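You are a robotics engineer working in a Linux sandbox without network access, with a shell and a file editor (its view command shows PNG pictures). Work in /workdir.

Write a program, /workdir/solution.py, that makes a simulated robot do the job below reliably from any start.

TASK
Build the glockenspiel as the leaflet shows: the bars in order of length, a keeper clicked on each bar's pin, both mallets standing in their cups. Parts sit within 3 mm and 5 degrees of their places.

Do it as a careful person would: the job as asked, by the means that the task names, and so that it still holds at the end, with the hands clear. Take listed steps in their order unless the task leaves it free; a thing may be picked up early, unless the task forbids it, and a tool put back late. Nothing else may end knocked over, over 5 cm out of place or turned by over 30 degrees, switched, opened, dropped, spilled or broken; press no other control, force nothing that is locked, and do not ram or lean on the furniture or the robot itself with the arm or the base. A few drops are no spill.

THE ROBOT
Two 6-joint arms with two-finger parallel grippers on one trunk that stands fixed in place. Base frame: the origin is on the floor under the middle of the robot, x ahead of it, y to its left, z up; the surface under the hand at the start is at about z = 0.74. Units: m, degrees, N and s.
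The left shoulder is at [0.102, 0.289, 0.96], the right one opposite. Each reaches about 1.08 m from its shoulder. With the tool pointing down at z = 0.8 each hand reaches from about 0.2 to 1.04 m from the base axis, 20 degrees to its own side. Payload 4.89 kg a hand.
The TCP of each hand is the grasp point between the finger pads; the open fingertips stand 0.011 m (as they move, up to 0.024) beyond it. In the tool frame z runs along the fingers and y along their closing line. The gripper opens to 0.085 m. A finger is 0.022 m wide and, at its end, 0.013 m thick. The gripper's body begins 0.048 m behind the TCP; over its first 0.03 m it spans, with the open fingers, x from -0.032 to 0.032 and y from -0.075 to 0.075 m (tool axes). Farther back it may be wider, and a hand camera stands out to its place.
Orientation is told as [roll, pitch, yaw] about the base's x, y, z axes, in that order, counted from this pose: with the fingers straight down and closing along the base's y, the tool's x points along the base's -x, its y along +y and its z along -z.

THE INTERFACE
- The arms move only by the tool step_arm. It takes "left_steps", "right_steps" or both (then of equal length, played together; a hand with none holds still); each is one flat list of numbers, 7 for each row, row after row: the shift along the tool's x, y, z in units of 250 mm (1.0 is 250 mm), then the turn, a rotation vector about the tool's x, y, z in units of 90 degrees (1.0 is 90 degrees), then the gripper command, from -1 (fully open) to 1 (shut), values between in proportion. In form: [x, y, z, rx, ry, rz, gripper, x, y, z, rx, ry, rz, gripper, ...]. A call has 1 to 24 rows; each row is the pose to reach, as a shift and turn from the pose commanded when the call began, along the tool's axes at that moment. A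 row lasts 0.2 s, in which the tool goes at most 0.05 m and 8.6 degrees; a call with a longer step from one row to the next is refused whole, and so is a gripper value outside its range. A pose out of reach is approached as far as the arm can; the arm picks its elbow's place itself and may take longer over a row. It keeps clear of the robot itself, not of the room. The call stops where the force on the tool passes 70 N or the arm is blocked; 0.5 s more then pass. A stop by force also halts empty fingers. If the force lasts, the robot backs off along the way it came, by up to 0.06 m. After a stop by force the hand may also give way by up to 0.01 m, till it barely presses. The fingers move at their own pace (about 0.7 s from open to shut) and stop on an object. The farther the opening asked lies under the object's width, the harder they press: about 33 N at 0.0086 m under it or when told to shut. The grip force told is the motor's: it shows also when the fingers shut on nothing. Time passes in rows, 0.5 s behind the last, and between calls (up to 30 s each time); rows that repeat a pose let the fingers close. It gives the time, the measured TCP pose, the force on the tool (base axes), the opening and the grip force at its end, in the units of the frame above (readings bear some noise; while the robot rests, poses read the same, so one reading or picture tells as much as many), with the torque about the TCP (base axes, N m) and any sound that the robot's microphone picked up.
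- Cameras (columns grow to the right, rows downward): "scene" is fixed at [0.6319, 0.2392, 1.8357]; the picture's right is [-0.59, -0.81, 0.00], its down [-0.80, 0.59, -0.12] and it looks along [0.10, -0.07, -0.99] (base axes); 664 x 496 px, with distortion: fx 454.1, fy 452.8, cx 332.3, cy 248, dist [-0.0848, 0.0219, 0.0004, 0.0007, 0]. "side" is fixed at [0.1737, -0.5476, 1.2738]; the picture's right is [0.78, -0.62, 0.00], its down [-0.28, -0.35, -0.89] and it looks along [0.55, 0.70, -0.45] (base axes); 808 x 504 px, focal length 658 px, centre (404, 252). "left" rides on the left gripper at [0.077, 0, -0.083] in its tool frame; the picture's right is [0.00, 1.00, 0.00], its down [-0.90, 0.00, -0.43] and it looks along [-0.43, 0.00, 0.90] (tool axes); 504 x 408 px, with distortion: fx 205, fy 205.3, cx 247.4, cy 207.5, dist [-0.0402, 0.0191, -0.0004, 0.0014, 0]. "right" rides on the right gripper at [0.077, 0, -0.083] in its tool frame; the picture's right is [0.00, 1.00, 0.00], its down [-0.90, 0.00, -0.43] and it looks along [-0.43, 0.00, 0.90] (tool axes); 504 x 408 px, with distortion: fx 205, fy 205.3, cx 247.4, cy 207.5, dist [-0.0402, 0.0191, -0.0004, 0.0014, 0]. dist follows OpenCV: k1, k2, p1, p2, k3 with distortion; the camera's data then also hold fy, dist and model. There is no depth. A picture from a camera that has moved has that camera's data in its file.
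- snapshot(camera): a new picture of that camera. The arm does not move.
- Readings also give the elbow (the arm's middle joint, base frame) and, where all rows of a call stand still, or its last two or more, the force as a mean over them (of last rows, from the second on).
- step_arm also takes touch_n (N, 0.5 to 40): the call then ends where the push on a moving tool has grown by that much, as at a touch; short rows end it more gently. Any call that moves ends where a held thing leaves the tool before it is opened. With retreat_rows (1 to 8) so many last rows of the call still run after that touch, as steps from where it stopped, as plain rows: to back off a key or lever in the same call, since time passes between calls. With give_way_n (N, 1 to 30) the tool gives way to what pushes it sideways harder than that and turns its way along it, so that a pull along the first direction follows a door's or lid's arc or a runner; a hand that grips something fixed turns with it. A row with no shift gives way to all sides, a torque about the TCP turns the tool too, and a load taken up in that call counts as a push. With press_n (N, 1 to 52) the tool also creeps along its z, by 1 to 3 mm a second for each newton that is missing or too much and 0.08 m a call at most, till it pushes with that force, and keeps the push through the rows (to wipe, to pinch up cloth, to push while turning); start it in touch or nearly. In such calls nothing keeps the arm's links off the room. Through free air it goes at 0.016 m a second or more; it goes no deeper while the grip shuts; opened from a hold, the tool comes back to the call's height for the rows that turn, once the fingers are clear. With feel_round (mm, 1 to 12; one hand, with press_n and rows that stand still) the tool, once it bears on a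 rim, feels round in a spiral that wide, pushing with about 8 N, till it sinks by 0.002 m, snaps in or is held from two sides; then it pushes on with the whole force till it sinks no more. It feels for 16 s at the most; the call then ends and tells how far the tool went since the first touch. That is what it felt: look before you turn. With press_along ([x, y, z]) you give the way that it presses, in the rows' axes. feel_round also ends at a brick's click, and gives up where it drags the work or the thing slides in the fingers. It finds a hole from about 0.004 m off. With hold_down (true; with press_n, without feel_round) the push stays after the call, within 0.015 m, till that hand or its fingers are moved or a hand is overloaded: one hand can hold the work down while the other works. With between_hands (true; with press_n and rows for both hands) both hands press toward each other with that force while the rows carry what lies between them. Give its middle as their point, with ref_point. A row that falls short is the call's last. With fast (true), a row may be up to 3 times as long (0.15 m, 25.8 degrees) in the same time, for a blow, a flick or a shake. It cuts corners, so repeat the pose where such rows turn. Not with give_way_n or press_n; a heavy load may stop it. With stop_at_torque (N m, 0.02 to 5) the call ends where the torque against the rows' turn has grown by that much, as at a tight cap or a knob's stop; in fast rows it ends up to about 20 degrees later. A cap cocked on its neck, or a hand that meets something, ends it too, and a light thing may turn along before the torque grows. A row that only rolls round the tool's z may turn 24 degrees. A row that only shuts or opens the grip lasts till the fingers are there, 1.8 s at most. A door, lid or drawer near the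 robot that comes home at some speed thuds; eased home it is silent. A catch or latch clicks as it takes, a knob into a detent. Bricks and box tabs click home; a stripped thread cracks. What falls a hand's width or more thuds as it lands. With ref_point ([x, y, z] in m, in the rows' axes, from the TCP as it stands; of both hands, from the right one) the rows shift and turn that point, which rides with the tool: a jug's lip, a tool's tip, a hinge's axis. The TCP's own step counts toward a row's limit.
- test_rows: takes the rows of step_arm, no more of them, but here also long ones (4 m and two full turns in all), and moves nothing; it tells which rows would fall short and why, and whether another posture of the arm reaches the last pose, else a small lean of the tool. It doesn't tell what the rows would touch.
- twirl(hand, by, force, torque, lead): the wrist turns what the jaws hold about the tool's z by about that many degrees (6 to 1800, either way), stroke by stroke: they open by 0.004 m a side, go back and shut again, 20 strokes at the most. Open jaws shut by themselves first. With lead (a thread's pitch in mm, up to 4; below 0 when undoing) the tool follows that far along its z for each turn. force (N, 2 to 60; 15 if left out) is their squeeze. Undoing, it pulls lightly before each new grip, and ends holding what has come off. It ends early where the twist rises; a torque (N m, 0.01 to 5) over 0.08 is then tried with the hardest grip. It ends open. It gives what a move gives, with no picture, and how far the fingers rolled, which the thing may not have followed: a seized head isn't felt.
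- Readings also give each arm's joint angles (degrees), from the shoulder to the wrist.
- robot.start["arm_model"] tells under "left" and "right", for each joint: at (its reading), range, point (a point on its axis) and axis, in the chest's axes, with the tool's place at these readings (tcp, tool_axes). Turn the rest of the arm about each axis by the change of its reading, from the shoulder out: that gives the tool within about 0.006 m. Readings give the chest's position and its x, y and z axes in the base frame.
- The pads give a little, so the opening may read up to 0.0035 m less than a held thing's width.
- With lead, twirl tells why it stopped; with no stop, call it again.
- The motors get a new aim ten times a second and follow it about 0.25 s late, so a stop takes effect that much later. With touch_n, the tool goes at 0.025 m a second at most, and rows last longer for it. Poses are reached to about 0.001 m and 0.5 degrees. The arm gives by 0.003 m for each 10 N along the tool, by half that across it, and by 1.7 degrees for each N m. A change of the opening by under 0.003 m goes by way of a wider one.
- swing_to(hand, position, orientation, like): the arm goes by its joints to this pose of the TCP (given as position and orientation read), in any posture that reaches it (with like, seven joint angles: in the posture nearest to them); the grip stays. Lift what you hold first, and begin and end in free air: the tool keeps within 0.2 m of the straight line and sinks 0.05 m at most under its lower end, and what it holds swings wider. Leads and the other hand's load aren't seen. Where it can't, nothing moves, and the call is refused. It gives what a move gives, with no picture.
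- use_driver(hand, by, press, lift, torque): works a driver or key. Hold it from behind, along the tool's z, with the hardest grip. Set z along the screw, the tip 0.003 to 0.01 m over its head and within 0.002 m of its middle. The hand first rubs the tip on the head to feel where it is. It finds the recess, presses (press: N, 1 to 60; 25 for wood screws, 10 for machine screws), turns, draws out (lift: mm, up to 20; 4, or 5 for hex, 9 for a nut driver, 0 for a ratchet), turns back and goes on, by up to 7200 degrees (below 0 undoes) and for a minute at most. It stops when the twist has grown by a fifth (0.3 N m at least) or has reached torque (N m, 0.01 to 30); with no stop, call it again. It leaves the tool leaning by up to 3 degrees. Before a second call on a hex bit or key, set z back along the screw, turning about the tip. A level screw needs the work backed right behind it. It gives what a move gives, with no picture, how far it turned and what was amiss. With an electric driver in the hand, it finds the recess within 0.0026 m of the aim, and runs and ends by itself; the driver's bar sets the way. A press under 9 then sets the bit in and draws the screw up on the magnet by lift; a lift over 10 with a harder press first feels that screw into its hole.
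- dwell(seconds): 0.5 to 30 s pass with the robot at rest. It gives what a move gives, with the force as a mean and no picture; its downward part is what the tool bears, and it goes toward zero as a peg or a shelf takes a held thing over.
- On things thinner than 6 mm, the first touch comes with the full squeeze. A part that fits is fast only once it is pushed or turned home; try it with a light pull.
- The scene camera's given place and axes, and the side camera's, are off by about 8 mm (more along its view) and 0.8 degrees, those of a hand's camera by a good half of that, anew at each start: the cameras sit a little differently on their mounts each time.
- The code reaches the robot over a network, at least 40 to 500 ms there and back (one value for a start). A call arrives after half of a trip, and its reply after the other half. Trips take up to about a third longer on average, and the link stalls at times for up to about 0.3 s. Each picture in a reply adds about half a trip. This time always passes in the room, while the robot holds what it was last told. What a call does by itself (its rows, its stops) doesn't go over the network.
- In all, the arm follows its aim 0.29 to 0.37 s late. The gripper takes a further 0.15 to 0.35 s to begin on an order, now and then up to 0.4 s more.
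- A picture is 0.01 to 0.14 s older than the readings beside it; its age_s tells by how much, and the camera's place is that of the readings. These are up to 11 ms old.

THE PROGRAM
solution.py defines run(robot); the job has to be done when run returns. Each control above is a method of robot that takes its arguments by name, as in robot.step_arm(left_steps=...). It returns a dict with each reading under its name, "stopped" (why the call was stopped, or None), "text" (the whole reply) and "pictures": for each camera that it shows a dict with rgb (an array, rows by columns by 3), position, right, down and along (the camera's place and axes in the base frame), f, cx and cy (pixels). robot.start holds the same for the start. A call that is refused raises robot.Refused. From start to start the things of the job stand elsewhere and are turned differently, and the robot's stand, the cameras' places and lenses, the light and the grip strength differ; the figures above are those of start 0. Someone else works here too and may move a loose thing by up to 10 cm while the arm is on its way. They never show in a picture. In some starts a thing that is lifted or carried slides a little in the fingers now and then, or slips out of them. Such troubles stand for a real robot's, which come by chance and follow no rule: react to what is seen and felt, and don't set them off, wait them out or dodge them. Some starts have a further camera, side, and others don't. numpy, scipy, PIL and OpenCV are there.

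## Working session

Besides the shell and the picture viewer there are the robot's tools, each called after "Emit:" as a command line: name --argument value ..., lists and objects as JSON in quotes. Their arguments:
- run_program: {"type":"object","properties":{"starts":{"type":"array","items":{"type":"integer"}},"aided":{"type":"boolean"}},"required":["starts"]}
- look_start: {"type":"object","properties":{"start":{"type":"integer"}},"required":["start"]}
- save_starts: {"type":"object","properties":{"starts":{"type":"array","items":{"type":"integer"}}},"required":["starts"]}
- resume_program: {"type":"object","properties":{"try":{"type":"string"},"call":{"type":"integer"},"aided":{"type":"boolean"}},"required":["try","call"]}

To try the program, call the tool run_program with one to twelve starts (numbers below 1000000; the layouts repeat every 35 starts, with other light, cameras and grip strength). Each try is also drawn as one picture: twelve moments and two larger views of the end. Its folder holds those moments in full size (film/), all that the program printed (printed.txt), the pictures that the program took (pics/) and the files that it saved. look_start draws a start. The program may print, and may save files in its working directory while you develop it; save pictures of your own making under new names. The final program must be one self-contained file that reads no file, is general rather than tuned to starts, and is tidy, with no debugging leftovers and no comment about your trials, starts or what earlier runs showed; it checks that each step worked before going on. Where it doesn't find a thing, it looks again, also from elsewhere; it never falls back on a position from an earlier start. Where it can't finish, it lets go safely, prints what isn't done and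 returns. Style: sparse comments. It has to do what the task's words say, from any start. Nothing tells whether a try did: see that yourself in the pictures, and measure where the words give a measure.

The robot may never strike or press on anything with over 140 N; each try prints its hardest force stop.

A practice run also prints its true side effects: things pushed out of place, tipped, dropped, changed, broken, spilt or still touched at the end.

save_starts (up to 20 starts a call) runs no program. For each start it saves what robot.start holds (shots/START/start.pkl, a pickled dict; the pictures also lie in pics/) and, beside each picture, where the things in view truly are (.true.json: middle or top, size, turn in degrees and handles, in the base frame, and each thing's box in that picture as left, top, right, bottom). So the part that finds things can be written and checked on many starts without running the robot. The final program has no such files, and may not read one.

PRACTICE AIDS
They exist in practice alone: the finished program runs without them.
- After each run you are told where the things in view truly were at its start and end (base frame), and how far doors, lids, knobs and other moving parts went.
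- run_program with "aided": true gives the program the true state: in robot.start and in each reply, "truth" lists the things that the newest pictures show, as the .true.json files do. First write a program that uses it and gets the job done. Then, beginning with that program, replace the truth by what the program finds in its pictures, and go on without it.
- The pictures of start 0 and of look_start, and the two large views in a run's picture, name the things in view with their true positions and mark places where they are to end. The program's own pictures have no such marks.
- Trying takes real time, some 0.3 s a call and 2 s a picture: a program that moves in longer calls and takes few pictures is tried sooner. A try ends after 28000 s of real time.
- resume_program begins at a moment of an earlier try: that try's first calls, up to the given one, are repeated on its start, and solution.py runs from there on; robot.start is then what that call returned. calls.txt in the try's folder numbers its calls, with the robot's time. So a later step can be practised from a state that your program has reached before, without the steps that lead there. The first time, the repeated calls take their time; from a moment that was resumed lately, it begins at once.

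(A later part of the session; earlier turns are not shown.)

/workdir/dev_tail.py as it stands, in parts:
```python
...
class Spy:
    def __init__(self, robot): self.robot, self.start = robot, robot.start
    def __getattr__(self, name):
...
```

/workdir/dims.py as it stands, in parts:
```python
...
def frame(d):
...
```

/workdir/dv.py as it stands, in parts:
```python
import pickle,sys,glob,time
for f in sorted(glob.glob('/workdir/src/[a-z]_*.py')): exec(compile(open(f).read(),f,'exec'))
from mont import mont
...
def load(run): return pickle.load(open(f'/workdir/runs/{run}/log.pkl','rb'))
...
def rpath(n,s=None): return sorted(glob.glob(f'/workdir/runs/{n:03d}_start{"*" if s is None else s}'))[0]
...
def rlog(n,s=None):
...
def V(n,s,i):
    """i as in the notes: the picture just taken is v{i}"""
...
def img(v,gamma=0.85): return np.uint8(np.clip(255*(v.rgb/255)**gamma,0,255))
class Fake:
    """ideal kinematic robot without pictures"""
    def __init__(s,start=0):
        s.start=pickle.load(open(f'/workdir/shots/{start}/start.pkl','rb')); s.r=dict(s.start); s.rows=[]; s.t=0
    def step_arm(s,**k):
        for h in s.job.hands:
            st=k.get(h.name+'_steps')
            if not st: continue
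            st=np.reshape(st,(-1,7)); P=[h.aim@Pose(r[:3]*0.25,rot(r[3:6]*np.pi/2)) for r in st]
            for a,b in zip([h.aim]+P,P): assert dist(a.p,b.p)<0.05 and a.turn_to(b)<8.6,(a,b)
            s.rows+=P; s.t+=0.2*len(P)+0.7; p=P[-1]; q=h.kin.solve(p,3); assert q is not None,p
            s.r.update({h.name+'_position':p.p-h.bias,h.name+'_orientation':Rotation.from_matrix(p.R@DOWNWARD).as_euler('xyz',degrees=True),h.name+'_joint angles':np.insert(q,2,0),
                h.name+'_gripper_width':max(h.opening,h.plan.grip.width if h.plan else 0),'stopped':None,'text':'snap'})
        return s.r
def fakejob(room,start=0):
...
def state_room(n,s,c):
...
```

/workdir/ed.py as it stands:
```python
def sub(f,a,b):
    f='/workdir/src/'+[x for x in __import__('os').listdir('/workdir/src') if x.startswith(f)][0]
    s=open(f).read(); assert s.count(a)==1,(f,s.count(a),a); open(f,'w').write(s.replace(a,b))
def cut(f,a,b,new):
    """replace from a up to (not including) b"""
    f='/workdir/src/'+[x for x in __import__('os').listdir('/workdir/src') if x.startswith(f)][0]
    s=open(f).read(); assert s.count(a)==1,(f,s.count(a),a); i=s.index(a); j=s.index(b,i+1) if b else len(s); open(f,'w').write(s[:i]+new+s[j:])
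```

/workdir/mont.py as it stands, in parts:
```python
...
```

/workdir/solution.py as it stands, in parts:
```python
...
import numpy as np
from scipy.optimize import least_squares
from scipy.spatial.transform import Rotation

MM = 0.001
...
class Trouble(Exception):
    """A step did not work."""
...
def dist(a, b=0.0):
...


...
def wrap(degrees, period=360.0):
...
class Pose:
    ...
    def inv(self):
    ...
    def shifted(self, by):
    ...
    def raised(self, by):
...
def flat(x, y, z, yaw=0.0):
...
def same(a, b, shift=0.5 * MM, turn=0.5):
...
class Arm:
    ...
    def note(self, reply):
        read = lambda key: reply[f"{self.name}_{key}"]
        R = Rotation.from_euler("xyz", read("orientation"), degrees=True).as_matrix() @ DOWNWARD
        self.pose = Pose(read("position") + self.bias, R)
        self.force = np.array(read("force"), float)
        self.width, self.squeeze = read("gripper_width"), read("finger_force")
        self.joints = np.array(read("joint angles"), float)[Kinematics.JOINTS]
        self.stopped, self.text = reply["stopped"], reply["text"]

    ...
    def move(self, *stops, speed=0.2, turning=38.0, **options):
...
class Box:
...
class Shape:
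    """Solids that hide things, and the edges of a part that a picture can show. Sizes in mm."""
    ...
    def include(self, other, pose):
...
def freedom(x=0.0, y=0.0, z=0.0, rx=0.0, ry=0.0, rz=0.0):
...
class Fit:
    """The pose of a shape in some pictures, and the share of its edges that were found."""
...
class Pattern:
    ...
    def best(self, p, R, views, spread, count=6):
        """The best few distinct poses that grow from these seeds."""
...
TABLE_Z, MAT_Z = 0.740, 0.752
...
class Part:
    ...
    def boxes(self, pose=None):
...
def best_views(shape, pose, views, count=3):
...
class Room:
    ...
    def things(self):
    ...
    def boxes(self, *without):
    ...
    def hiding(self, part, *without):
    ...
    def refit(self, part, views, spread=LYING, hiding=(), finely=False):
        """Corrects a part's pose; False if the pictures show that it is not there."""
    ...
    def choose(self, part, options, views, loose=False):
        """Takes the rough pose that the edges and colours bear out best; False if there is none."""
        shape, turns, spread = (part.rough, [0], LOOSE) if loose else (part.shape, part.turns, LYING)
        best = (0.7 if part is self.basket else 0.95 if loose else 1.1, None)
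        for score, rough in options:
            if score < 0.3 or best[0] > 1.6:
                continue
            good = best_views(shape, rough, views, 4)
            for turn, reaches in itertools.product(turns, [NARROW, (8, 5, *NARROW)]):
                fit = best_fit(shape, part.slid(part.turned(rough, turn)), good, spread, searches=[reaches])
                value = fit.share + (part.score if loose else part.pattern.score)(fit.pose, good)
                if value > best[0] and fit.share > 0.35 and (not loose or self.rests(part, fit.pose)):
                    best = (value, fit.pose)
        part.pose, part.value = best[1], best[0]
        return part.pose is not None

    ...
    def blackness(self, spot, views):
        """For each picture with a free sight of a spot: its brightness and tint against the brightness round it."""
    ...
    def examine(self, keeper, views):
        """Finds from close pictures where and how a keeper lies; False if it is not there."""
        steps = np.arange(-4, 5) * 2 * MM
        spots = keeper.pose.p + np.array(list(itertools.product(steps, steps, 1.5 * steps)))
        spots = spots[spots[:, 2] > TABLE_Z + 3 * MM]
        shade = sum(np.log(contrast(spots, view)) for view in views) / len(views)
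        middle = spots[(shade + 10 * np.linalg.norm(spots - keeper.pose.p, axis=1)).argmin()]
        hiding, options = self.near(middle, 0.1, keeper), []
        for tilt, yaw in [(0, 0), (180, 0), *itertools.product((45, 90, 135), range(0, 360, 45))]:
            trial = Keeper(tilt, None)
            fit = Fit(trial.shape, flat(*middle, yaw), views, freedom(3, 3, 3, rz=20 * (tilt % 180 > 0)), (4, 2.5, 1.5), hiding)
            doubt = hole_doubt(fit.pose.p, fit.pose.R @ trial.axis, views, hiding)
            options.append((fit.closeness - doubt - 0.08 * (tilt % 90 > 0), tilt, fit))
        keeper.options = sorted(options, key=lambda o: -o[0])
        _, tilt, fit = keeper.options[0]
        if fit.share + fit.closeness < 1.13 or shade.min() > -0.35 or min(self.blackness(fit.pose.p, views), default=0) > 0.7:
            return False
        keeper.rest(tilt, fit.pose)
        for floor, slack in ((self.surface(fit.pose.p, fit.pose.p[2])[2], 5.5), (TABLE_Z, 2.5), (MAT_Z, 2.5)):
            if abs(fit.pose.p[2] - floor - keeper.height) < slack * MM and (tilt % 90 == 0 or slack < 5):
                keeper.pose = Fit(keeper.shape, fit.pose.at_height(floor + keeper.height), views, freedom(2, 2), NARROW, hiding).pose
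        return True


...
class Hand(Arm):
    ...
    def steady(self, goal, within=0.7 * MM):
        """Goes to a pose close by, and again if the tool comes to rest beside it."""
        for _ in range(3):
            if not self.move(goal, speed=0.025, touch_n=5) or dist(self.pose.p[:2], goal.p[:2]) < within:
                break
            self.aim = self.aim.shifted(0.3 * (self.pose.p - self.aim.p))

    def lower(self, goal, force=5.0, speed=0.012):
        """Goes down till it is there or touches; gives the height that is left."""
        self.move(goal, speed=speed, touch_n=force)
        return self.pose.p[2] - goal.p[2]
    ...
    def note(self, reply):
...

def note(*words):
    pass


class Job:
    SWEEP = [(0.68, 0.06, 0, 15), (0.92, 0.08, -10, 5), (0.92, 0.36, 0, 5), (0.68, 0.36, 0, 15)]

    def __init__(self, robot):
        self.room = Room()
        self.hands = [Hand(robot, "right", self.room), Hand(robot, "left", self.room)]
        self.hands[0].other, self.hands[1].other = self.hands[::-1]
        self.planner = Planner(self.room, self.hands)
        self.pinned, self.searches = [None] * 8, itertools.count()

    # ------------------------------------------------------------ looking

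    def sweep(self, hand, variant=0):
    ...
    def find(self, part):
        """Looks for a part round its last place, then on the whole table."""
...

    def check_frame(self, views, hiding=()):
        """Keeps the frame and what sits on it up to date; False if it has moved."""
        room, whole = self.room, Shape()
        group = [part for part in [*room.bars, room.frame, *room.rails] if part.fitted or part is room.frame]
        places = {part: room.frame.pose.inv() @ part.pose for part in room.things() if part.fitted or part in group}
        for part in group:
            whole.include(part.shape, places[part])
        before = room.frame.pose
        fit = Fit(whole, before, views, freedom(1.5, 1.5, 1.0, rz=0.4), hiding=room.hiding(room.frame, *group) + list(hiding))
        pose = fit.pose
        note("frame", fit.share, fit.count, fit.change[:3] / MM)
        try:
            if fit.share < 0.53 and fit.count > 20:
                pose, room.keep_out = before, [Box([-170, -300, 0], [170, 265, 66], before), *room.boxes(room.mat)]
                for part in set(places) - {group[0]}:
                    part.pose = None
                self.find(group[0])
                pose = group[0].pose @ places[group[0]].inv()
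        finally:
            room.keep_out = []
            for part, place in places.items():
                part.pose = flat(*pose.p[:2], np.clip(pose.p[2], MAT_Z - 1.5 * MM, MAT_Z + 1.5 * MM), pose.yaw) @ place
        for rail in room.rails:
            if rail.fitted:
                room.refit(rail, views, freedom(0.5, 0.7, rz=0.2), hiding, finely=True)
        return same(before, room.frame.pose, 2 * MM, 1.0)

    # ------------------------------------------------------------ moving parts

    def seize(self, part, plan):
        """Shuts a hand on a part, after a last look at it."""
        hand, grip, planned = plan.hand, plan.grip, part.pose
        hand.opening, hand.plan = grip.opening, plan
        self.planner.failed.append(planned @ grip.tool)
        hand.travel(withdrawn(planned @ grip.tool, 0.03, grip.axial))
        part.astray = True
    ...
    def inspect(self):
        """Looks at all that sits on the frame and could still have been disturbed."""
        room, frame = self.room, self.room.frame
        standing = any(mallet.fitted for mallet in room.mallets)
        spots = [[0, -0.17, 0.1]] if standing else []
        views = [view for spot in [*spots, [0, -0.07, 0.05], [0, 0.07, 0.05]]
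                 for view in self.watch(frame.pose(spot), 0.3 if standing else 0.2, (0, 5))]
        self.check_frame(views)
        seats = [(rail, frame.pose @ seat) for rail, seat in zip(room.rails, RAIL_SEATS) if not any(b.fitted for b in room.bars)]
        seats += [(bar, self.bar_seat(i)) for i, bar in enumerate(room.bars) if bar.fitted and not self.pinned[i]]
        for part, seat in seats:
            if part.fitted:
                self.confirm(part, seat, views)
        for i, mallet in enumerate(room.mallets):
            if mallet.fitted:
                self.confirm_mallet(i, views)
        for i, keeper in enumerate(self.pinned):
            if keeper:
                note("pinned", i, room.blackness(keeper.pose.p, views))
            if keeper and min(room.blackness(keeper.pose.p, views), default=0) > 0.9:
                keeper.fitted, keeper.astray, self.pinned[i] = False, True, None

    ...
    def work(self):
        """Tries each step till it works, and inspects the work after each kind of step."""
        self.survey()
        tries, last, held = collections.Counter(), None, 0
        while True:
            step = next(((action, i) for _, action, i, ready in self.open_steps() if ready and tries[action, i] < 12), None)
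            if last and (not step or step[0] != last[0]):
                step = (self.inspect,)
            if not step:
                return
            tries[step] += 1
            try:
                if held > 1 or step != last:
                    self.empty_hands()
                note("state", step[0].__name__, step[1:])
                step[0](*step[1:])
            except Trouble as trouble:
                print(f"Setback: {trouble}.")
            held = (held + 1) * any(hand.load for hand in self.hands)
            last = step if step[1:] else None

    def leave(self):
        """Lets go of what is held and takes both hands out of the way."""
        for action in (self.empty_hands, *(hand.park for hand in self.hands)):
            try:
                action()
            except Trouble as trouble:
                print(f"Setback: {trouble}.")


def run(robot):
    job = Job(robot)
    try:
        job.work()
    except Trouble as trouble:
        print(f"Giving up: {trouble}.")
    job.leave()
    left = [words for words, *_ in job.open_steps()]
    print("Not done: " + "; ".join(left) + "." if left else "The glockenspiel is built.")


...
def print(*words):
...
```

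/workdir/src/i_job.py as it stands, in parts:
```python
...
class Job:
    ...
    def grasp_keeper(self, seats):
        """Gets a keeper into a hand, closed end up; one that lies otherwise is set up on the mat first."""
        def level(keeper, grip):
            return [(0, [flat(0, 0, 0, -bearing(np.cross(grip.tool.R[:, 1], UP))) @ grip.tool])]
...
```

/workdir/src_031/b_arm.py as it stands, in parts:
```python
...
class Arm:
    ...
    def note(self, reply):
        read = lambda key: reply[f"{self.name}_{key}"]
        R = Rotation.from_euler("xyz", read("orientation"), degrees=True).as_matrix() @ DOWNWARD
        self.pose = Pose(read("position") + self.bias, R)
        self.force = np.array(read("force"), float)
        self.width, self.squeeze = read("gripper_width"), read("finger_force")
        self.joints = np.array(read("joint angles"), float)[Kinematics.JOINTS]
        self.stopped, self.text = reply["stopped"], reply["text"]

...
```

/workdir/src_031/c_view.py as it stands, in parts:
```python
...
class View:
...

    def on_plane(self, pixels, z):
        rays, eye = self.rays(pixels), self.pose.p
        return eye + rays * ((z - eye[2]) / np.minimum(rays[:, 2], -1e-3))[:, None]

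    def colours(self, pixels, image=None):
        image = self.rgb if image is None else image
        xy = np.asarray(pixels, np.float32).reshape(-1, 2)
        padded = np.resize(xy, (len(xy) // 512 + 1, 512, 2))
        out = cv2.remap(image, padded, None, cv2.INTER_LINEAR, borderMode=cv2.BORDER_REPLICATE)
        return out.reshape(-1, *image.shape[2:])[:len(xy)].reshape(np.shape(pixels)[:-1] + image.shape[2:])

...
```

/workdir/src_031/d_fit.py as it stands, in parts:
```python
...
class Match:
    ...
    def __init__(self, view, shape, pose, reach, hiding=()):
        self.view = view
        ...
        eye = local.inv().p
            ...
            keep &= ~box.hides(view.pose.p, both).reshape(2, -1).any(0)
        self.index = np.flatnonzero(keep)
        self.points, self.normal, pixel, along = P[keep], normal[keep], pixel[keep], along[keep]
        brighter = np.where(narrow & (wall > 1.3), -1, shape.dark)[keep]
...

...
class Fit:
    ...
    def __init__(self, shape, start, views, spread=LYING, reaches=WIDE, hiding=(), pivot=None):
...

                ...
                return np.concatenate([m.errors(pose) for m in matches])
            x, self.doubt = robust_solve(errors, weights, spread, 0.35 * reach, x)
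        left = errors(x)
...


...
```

```bash
cd /workdir && cp -r src src_038 && cat > p1.py <<'EOF'
from ed import *
cut('i_','    def check_frame(self, views, hiding=()):','    # ------------------------------------------------------------ moving parts','''    def follow_frame(self, part):
        """The pose of a frame that has moved, from where a part of it is found."""
        room, before, was = self.room, self.room.frame.pose, part.pose
        room.keep_out = [Box([-170, -300, 0], [170, 265, 66], before), *room.boxes(room.mat)]
        for other in room.things():
            if other is not part and (other.fitted or other is room.frame):
                other.pose = None
        try:
            self.find(part)
        finally:
            room.keep_out = []
        old, new = was(part.middle), part.pose(part.middle)
        if abs(new[2] - old[2]) > 7 * MM:
            raise Trouble("the frame is not to be seen")
        turn = wrap(part.pose.yaw - was.yaw, 360 if part is room.frame else 180)
        return flat(*new[:2], 0, turn) @ flat(*-old[:2], 0) @ before

    def check_frame(self, views, hiding=()):
        """Keeps the frame and what sits on it up to date; False if it has moved."""
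        room, whole, before = self.room, Shape(), self.room.frame.pose
        group = [part for part in [*room.bars, room.frame, *room.rails] if part.fitted or part is room.frame]
        places = {part: before.inv() @ part.pose for part in room.things() if part.fitted}
        places[room.frame] = Pose()
        for part in group:
            whole.include(part.shape, places[part])
        fit = Fit(whole, before, views, freedom(1.5, 1.5, 1.0, rz=0.4), hiding=room.hiding(room.frame, *group) + list(hiding))
        note("frame", fit.share, fit.count, fit.change[:3] / MM)
        pose = before
        try:
            pose = fit.pose if fit.share > 0.53 else self.follow_frame(group[0])
        finally:
            for part, place in places.items():
                part.pose = flat(*pose.p[:2], np.clip(pose.p[2], MAT_Z - 1.5 * MM, MAT_Z + 1.5 * MM), pose.yaw) @ place
        for rail in room.rails:
            if rail.fitted:
                room.refit(rail, views, freedom(0.5, 0.7, rz=0.2), hiding, finely=True)
        return same(before, room.frame.pose, 2 * MM, 1.0)

''')
sub('g_','''            self.aim = self.aim.shifted(0.3 * (self.pose.p - self.aim.p))
''','''            self.aim = self.aim.shifted(0.3 * (self.pose.p - self.aim.p))
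        if dist(self.pose.p, goal.p) > 6 * MM:
            self.move(self.aim.raised(0.01), speed=0.04)
            raise Trouble(f"the {self.name} hand met something over the place")
''')
sub('f_','''            if score < 0.3 or best[0] > 1.6:
                continue
            good = best_views(shape, rough, views, 4)
''','''            good = score >= 0.3 and best[0] <= 1.6 and best_views(shape, rough, views, 4)
            if not good:
                continue
''')
sub('b_','''        self.stopped, self.text = reply["stopped"], reply["text"]''','''        self.stopped, self.text, self.time = reply["stopped"], reply["text"], reply["t"]''')
sub('i_','''(0.68, 0.36, 0, 15)]

''','''(0.68, 0.36, 0, 15)]
    PATIENCE = 2700.0  # seconds

''')
sub('i_','''        self.pinned, self.searches = [None] * 8, itertools.count()
''','''        self.pinned, self.searches = [None] * 8, itertools.count()
        self.setbacks = (Trouble, ValueError, robot.Refused)
''')
sub('i_','''            if not step:
                return
            tries[step] += 1
''','''            if not step:
                return
            if max(hand.time for hand in self.hands) > self.PATIENCE:
                raise Trouble("the job takes too long")
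            tries[step] += 1
''')
sub('i_','''                step[0](*step[1:])
            except Trouble as trouble:''','''                step[0](*step[1:])
            except self.setbacks as trouble:''')
sub('i_','''                action()
            except Trouble as trouble:''','''                action()
            except self.setbacks as trouble:''')
sub('i_','''        job.work()
    except Trouble as trouble:''','''        job.work()
    except job.setbacks as trouble:''')
sub('i_','''            if keeper:
                note("pinned", i, room.blackness(keeper.pose.p, views))
''','''            note("pinned", i, keeper and room.blackness(keeper.pose.p, views))
''')
sub('a_','from scipy.optimize import least_squares\n','')
EOF
python3 p1.py; grep -n "least_squares" src/*.py
cat > mkfinal.py <<'EOF'
import glob,re,ast,collections
s=''.join(open(f).read() for f in sorted(glob.glob('/workdir/src/[a-z]_*.py')))
def sub(a,b,n=1):
    global s; assert s.count(a)==n,(a,s.count(a)); s=s.replace(a,b)
sub('def note(*words):\n    pass\n\n\n','')
s=re.sub(r'(?m)^ +note\(.*\n','',s)
s=re.sub(r'(?m)^ +(calibrate\.info|part\.fit|part\.marks|self\.cost) = (\(len.*|fit|marks|best\[0\])\n','',s)
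sub('part.pose, part.value = best[1], best[0]','part.pose = best[1]')
sub('''        keeper.options = sorted(options, key=lambda o: -o[0])
        _, tilt, fit = keeper.options[0]
''','''        _, tilt, fit = max(options, key=lambda o: o[0])
''')
s=re.sub(r'\n+# -{64} ',lambda m:'\n\n\n# '+'-'*64+' ',s)
s=s.rstrip()+'\n'
open('/workdir/solution.py','w').write(s)
tree=ast.parse(s); words=collections.Counter(re.findall(r'[A-Za-z_]\w*',s))
names=[n.name for n in ast.walk(tree) if isinstance(n,(ast.FunctionDef,ast.ClassDef))]
print('unused defs',[n for n in names if words[n]<2 and not n.startswith('__')])
st={n.attr for n in ast.walk(tree) if isinstance(n,ast.Attribute) and isinstance(n.ctx,ast.Store)}
ld={n.attr for n in ast.walk(tree) if isinstance(n,ast.Attribute) and isinstance(n.ctx,ast.Load)}
print('stored only',st-ld)
for f in ast.walk(tree):
    if isinstance(f,ast.FunctionDef):
        a={n.id for n in ast.walk(f) if isinstance(n,ast.Name) and isinstance(n.ctx,ast.Store)}|{x.arg for x in f.args.args}
        b={n.id for n in ast.walk(f) if isinstance(n,ast.Name) and isinstance(n.ctx,ast.Load)}
        if a-b-{'_','self'}: print('unused local',f.name,a-b-{'_','self'})
print(len(s.splitlines()),max(map(len,s.splitlines())))
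EOF
python3 mkfinal.py; python3 -c "
import pickle; s=pickle.load(open('shots/0/start.pkl','rb')); print(s['t'], list(s)[:30])"; grep -n "Refused" x*.py e*.py dev*.py explib.py | head -5
```

```text
unused defs ['run', 'on_plane']
stored only {'doubt', 'index', 'squeeze'}
unused local level {'keeper'}
2225 134
0.0 ['stopped', 'text', 't', 'left_position', 'left_orientation', 'left_force', 'left_wrist_torque', 'left_gripper_width', 'left_finger_force', 'left_joint angles', 'left_elbow', 'right_position', 'right_orientation', 'right_force', 'right_wrist_torque', 'right_gripper_width', 'right_finger_force', 'right_joint angles', 'right_elbow', 'chest position', 'chest axes', 'pictures', 'arm_model']
```

```bash
cd /workdir && cat > p2.py <<'EOF'
from ed import *
cut('c_','    def on_plane(self','    def colours(self','')
sub('d_fit','        self.index = np.flatnonzero(keep)\n','')
sub('d_fit','x, self.doubt = robust_solve','x, _ = robust_solve')
sub('b_','self.width, self.squeeze = read("gripper_width"), read("finger_force")','self.width = read("gripper_width")')
sub('i_','def level(keeper, grip):','def level(_, grip):')
EOF
python3 p2.py; sed -i 's/def __init__(self, robot): self.robot, self.start = robot, robot.start/def __init__(self, robot): self.robot, self.start, self.Refused = robot, robot.start, robot.Refused/' dev_tail.py
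sed -i 's/^class Fake:/class Fake:\n    Refused=KeyError/' dv.py
python3 mkfinal.py; cp solution.py final_a.py
cat > t31.py <<'EOF'
from dv import *
import dv
n,s=32,72
L=open(rpath(n,s)+'/notes.txt').read().splitlines()
l=[x for x in L if ' state inspect' in x][-1]; c=int(l.split()[0][1:]); N=len(rlog(n,s))
r=state_room(n,s,c); vs=[V(n,s,i) for i in (N-2,N-1,N)]
exec(compile(open('final_a.py').read(),'final','exec'))
r=state_room(n,s,c); vs=[V(n,s,i) for i in (N-2,N-1,N)]
j,f=fakejob(r,17); del j.room.refit; room=j.room
P=lambda p:(p.p.round(4),round(p.yaw,2))
print(P(room.frame.pose))
for k in range(70): ok=j.check_frame(vs[-1:])
print(ok,P(room.frame.pose),np.abs(room.frame.pose.R.T@room.frame.pose.R-np.eye(3)).max(),P(room.bars[7].pose))
j.look_round=lambda *a,**k: vs
for d in ((5,-8,1),(-20,30,4)):
    fr=room.frame.pose; T=fr@flat(d[0]*MM,d[1]*MM,0,d[2])@fr.inv()
    for t in room.things():
        if t.fitted or t is room.frame: t.pose=T@t.pose
    print(j.check_frame(vs),P(room.frame.pose),j.check_frame(vs),P(room.frame.pose),P(room.bars[7].pose),P(room.mallets[0].pose))
EOF
timeout 200 python3 t31.py
cat > solution.py <<'EOF'
def run(robot):
    try:
        robot.step_arm(left_steps=[1.0, 0, 0, 0, 0, 0, -1])
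    except (ValueError, robot.Refused) as e:
        print("refused ok", type(e), str(e)[:80])
EOF
```

```text
unused defs ['run']
stored only set()
2220 134
(array([0.6533, 0.2402, 0.7533]), 0.05)
   frame 0.95 790 [ 0.4383  0.0192 -1.0953]
   frame 0.948 789 [-0.009  -0.0248 -0.0531]
   frame 0.947 789 [-0.0046 -0.0074 -0.0062]
   frame 0.948 789 [-0.004  -0.0039  0.0011]
   frame 0.949 788 [-0.0011 -0.0009  0.0028]
   frame 0.95 788 [-0.0004 -0.0002  0.0007]
   frame 0.95 788 [ 0.0015 -0.0008 -0.0009]
   frame 0.949 788 [-0.0006  0.0008 -0.    ]
   frame 0.949 788 [ 0.0003 -0.0003  0.0014]
   frame 0.95 788 [-0.0003 -0.0005 -0.001 ]
   frame 0.949 788 [-0.      0.0008 -0.0008]
   frame 0.948 788 [-0.0003 -0.0003  0.0002]
   frame 0.95 788 [-0.0001 -0.0002  0.0002]
   frame 0.95 788 [ 0.0007 -0.0002 -0.0004]
   frame 0.95 788 [ 0.0002 -0.0001 -0.001 ]
   frame 0.95 788 [-0.0002  0.0004  0.0011]
   frame 0.949 788 [-0.0003  0.0005  0.0003]
   frame 0.948 788 [-0.     -0.0008 -0.0008]
   frame 0.95 788 [0.0001 0.0003 0.    ]
   frame 0.948 788 [ 0.0002 -0.     -0.0005]
   frame 0.949 788 [-0.0001  0.0004  0.0006]
   frame 0.948 788 [-0.0001 -0.0008 -0.0003]
   frame 0.95 788 [ 0.0007  0.     -0.0007]
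   frame 0.95 788 [ 0.0003 -0.0002 -0.0002]
   frame 0.949 788 [ 0.0002  0.     -0.0005]
   frame 0.949 788 [-0.0001  0.      0.0001]
   frame 0.95 788 [-0.0001 -0.0001 -0.0002]
   frame 0.95 788 [ 0.0002  0.0001 -0.0001]
   frame 0.949 788 [ 0.0002 -0.0001  0.0003]
   frame 0.949 788 [-0.      0.0001 -0.0001]
   frame 0.949 788 [ 0.     -0.0001 -0.0005]
   frame 0.95 788 [-0.0009  0.0003  0.0023]
   frame 0.95 788 [-0.0008  0.0004  0.0008]
   frame 0.95 788 [ 0.0002 -0.0001 -0.0001]
   frame 0.95 788 [ 0.0013 -0.0008 -0.0024]
   frame 0.948 788 [-0.0004  0.0004  0.0001]
   frame 0.95 788 [-0.0002 -0.0002  0.0005]
   frame 0.95 788 [ 0.0002 -0.0001  0.0001]
   frame 0.949 788 [ 0.0002 -0.      0.0002]
   frame 0.948 788 [-0.0009  0.0006  0.0002]
   frame 0.948 788 [ 0.0001 -0.0004  0.0001]
   frame 0.948 788 [-0.0005  0.0004  0.0001]
   frame 0.951 788 [ 0.0011 -0.0004 -0.002 ]
   frame 0.949 788 [ 0.0004 -0.0003  0.0012]
   frame 0.951 788 [ 0.0006 -0.0001 -0.0022]
   frame 0.95 788 [-0.0004  0.0007  0.0029]
   frame 0.949 788 [-0.0016  0.0007  0.0016]
   frame 0.95 788 [ 0.0006 -0.0008 -0.001 ]
   frame 0.948 788 [-0.0001  0.     -0.0001]
   frame 0.95 788 [-0.0002 -0.0004  0.0002]
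   frame 0.95 788 [-0.0001 -0.     -0.001 ]
   frame 0.948 788 [ 0.0002  0.0003 -0.0001]
   frame 0.951 788 [ 0.0004 -0.0003 -0.0017]
   frame 0.95 788 [-0.0002  0.0002  0.0031]
   frame 0.949 788 [-0.0004  0.0006 -0.    ]
   frame 0.95 788 [-0.0001 -0.0007 -0.0003]
   frame 0.948 788 [ 0.0001  0.0003 -0.0007]
   frame 0.948 788 [ 0.0002 -0.0002  0.0004]
   frame 0.95 788 [-0.0002  0.0004 -0.0002]
   frame 0.95 788 [-0.0005  0.      0.002 ]
   frame 0.95 788 [ 0.0009  0.0006 -0.0013]
   frame 0.949 788 [-0.0002 -0.     -0.0004]
   frame 0.949 788 [ 0.0002 -0.     -0.0002]
   frame 0.947 788 [-0.0002  0.0013  0.0028]
   frame 0.95 788 [-0.0003 -0.0018 -0.0021]
   frame 0.95 788 [-0.0001 -0.0006 -0.0004]
   frame 0.949 788 [0.0002 0.0005 0.0001]
   frame 0.95 788 [ 0.0002 -0.0001  0.0002]
   frame 0.949 788 [ 0.0001  0.0007 -0.0002]
   frame 0.948 788 [-0.0001 -0.0008 -0.0004]
True (array([0.6537, 0.2402, 0.7521]), 0.05) 3.7128888532225464e-20 (array([0.6534, 0.1239, 0.8016]), -0.81)
   frame 0.436 2496 [-5.4409  1.0259 -0.0832]
   found red bar 0 <[653.8 354.9 801.9] [-0.7  0.   0. ]> 0.965 [np.float64(0.654320987654321), nan, np.float64(0.0), nan]
   frame 0.933 2271 [0.1694 0.2164 0.342 ]
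False (array([0.6529, 0.2402, 0.7521]), 0.16) True (array([0.6531, 0.2404, 0.7525]), 0.11) (array([0.6529, 0.1241, 0.802 ]), -0.75) (array([0.6834, 0.0594, 0.7605]), 0.11)
   frame 0.257 2198 [ 1.7622  1.1733 -0.5534]
   found red bar 0 <[653.8 354.9 801.9] [-0.7  0.   0. ]> 0.965 [np.float64(0.6296296296296297), nan, np.float64(0.0), nan]
   frame 0.931 2269 [0.1631 0.2153 0.0039]
False (array([0.6529, 0.2402, 0.7525]), 0.16) True (array([0.6531, 0.2404, 0.7525]), 0.11) (array([0.6529, 0.1241, 0.802 ]), -0.75) (array([0.6834, 0.0595, 0.7605]), 0.11)
```

Emit:
run_program --starts '[70]' --aided true

```text
start 70: the program ran to its end; ended at 0 s after 1 calls; force stops 0; side effects: none; picture: runs/039_start70/film.png
truly, at the start (base frame, m): glockenspiel frame middle [0.655, 0.271, 0.772], turned -90.0 degrees; red felt rail middle [0.78, 0.275, 0.767], turned -90.0 degrees; green felt rail middle [0.833, 0.275, 0.762], turned -90.0 degrees; red note bar middle [0.66, -0.079, 0.764], turned -90.0 degrees; orange note bar middle [0.66, 0.035, 0.764], turned -90.0 degrees; yellow note bar middle [0.66, -0.136, 0.764], turned -90.0 degrees; green note bar middle [0.66, -0.022, 0.764], turned -90.0 degrees; teal note bar middle [0.838, -0.022, 0.764], turned -90.0 degrees; blue note bar middle [0.838, -0.136, 0.764], turned -90.0 degrees; purple note bar middle [0.838, 0.035, 0.764], turned -90.0 degrees; white note bar middle [0.838, -0.079, 0.764], turned -90.0 degrees; mallet middle [0.741, -0.197, 0.767], turned -90.0 degrees; mallet middle [0.741, -0.247, 0.767], turned -90.0 degrees; bar keeper middle [0.878, 0.217, 0.758], turned -83.0 degrees; bar keeper middle [0.951, 0.413, 0.746], turned -105.0 degrees; bar keeper middle [0.874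, 0.13, 0.758], turned 109.0 degrees
truly, at the end (base frame, m): glockenspiel frame middle [0.655, 0.271, 0.772], turned -90.0 degrees; red felt rail middle [0.78, 0.275, 0.767], turned -90.0 degrees; green felt rail middle [0.833, 0.275, 0.762], turned -90.0 degrees; red note bar middle [0.66, -0.079, 0.764], turned -90.0 degrees; orange note bar middle [0.66, 0.035, 0.764], turned -90.0 degrees; yellow note bar middle [0.66, -0.136, 0.764], turned -90.0 degrees; green note bar middle [0.66, -0.022, 0.764], turned -90.0 degrees; teal note bar middle [0.838, -0.022, 0.764], turned -90.0 degrees; blue note bar middle [0.838, -0.136, 0.764], turned -90.0 degrees; purple note bar middle [0.838, 0.035, 0.764], turned -90.0 degrees; white note bar middle [0.838, -0.079, 0.764], turned -90.0 degrees; mallet middle [0.741, -0.197, 0.767], turned -90.0 degrees; mallet middle [0.741, -0.247, 0.767], turned -90.0 degrees; bar keeper middle [0.878, 0.217, 0.758], turned -83.0 degrees; bar keeper middle [0.951, 0.413, 0.746], turned -105.0 degrees; bar keeper middle [0.874, 0.13, 0.758], turned 109.0 degrees
refused ok <class '__main__.Refused'> row 1 steps farther than a row can; nothing moved
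```

```bash
cd /workdir && python3 mkfinal.py && cmp solution.py final_a.py && python3 -m py_compile solution.py && rm -rf runs/038_start71/pics && df -h /workdir | tail -1
```

```text
unused defs ['run']
stored only set()
2220 134
/dev/vda        252G  6.8G   75G   9% /
```

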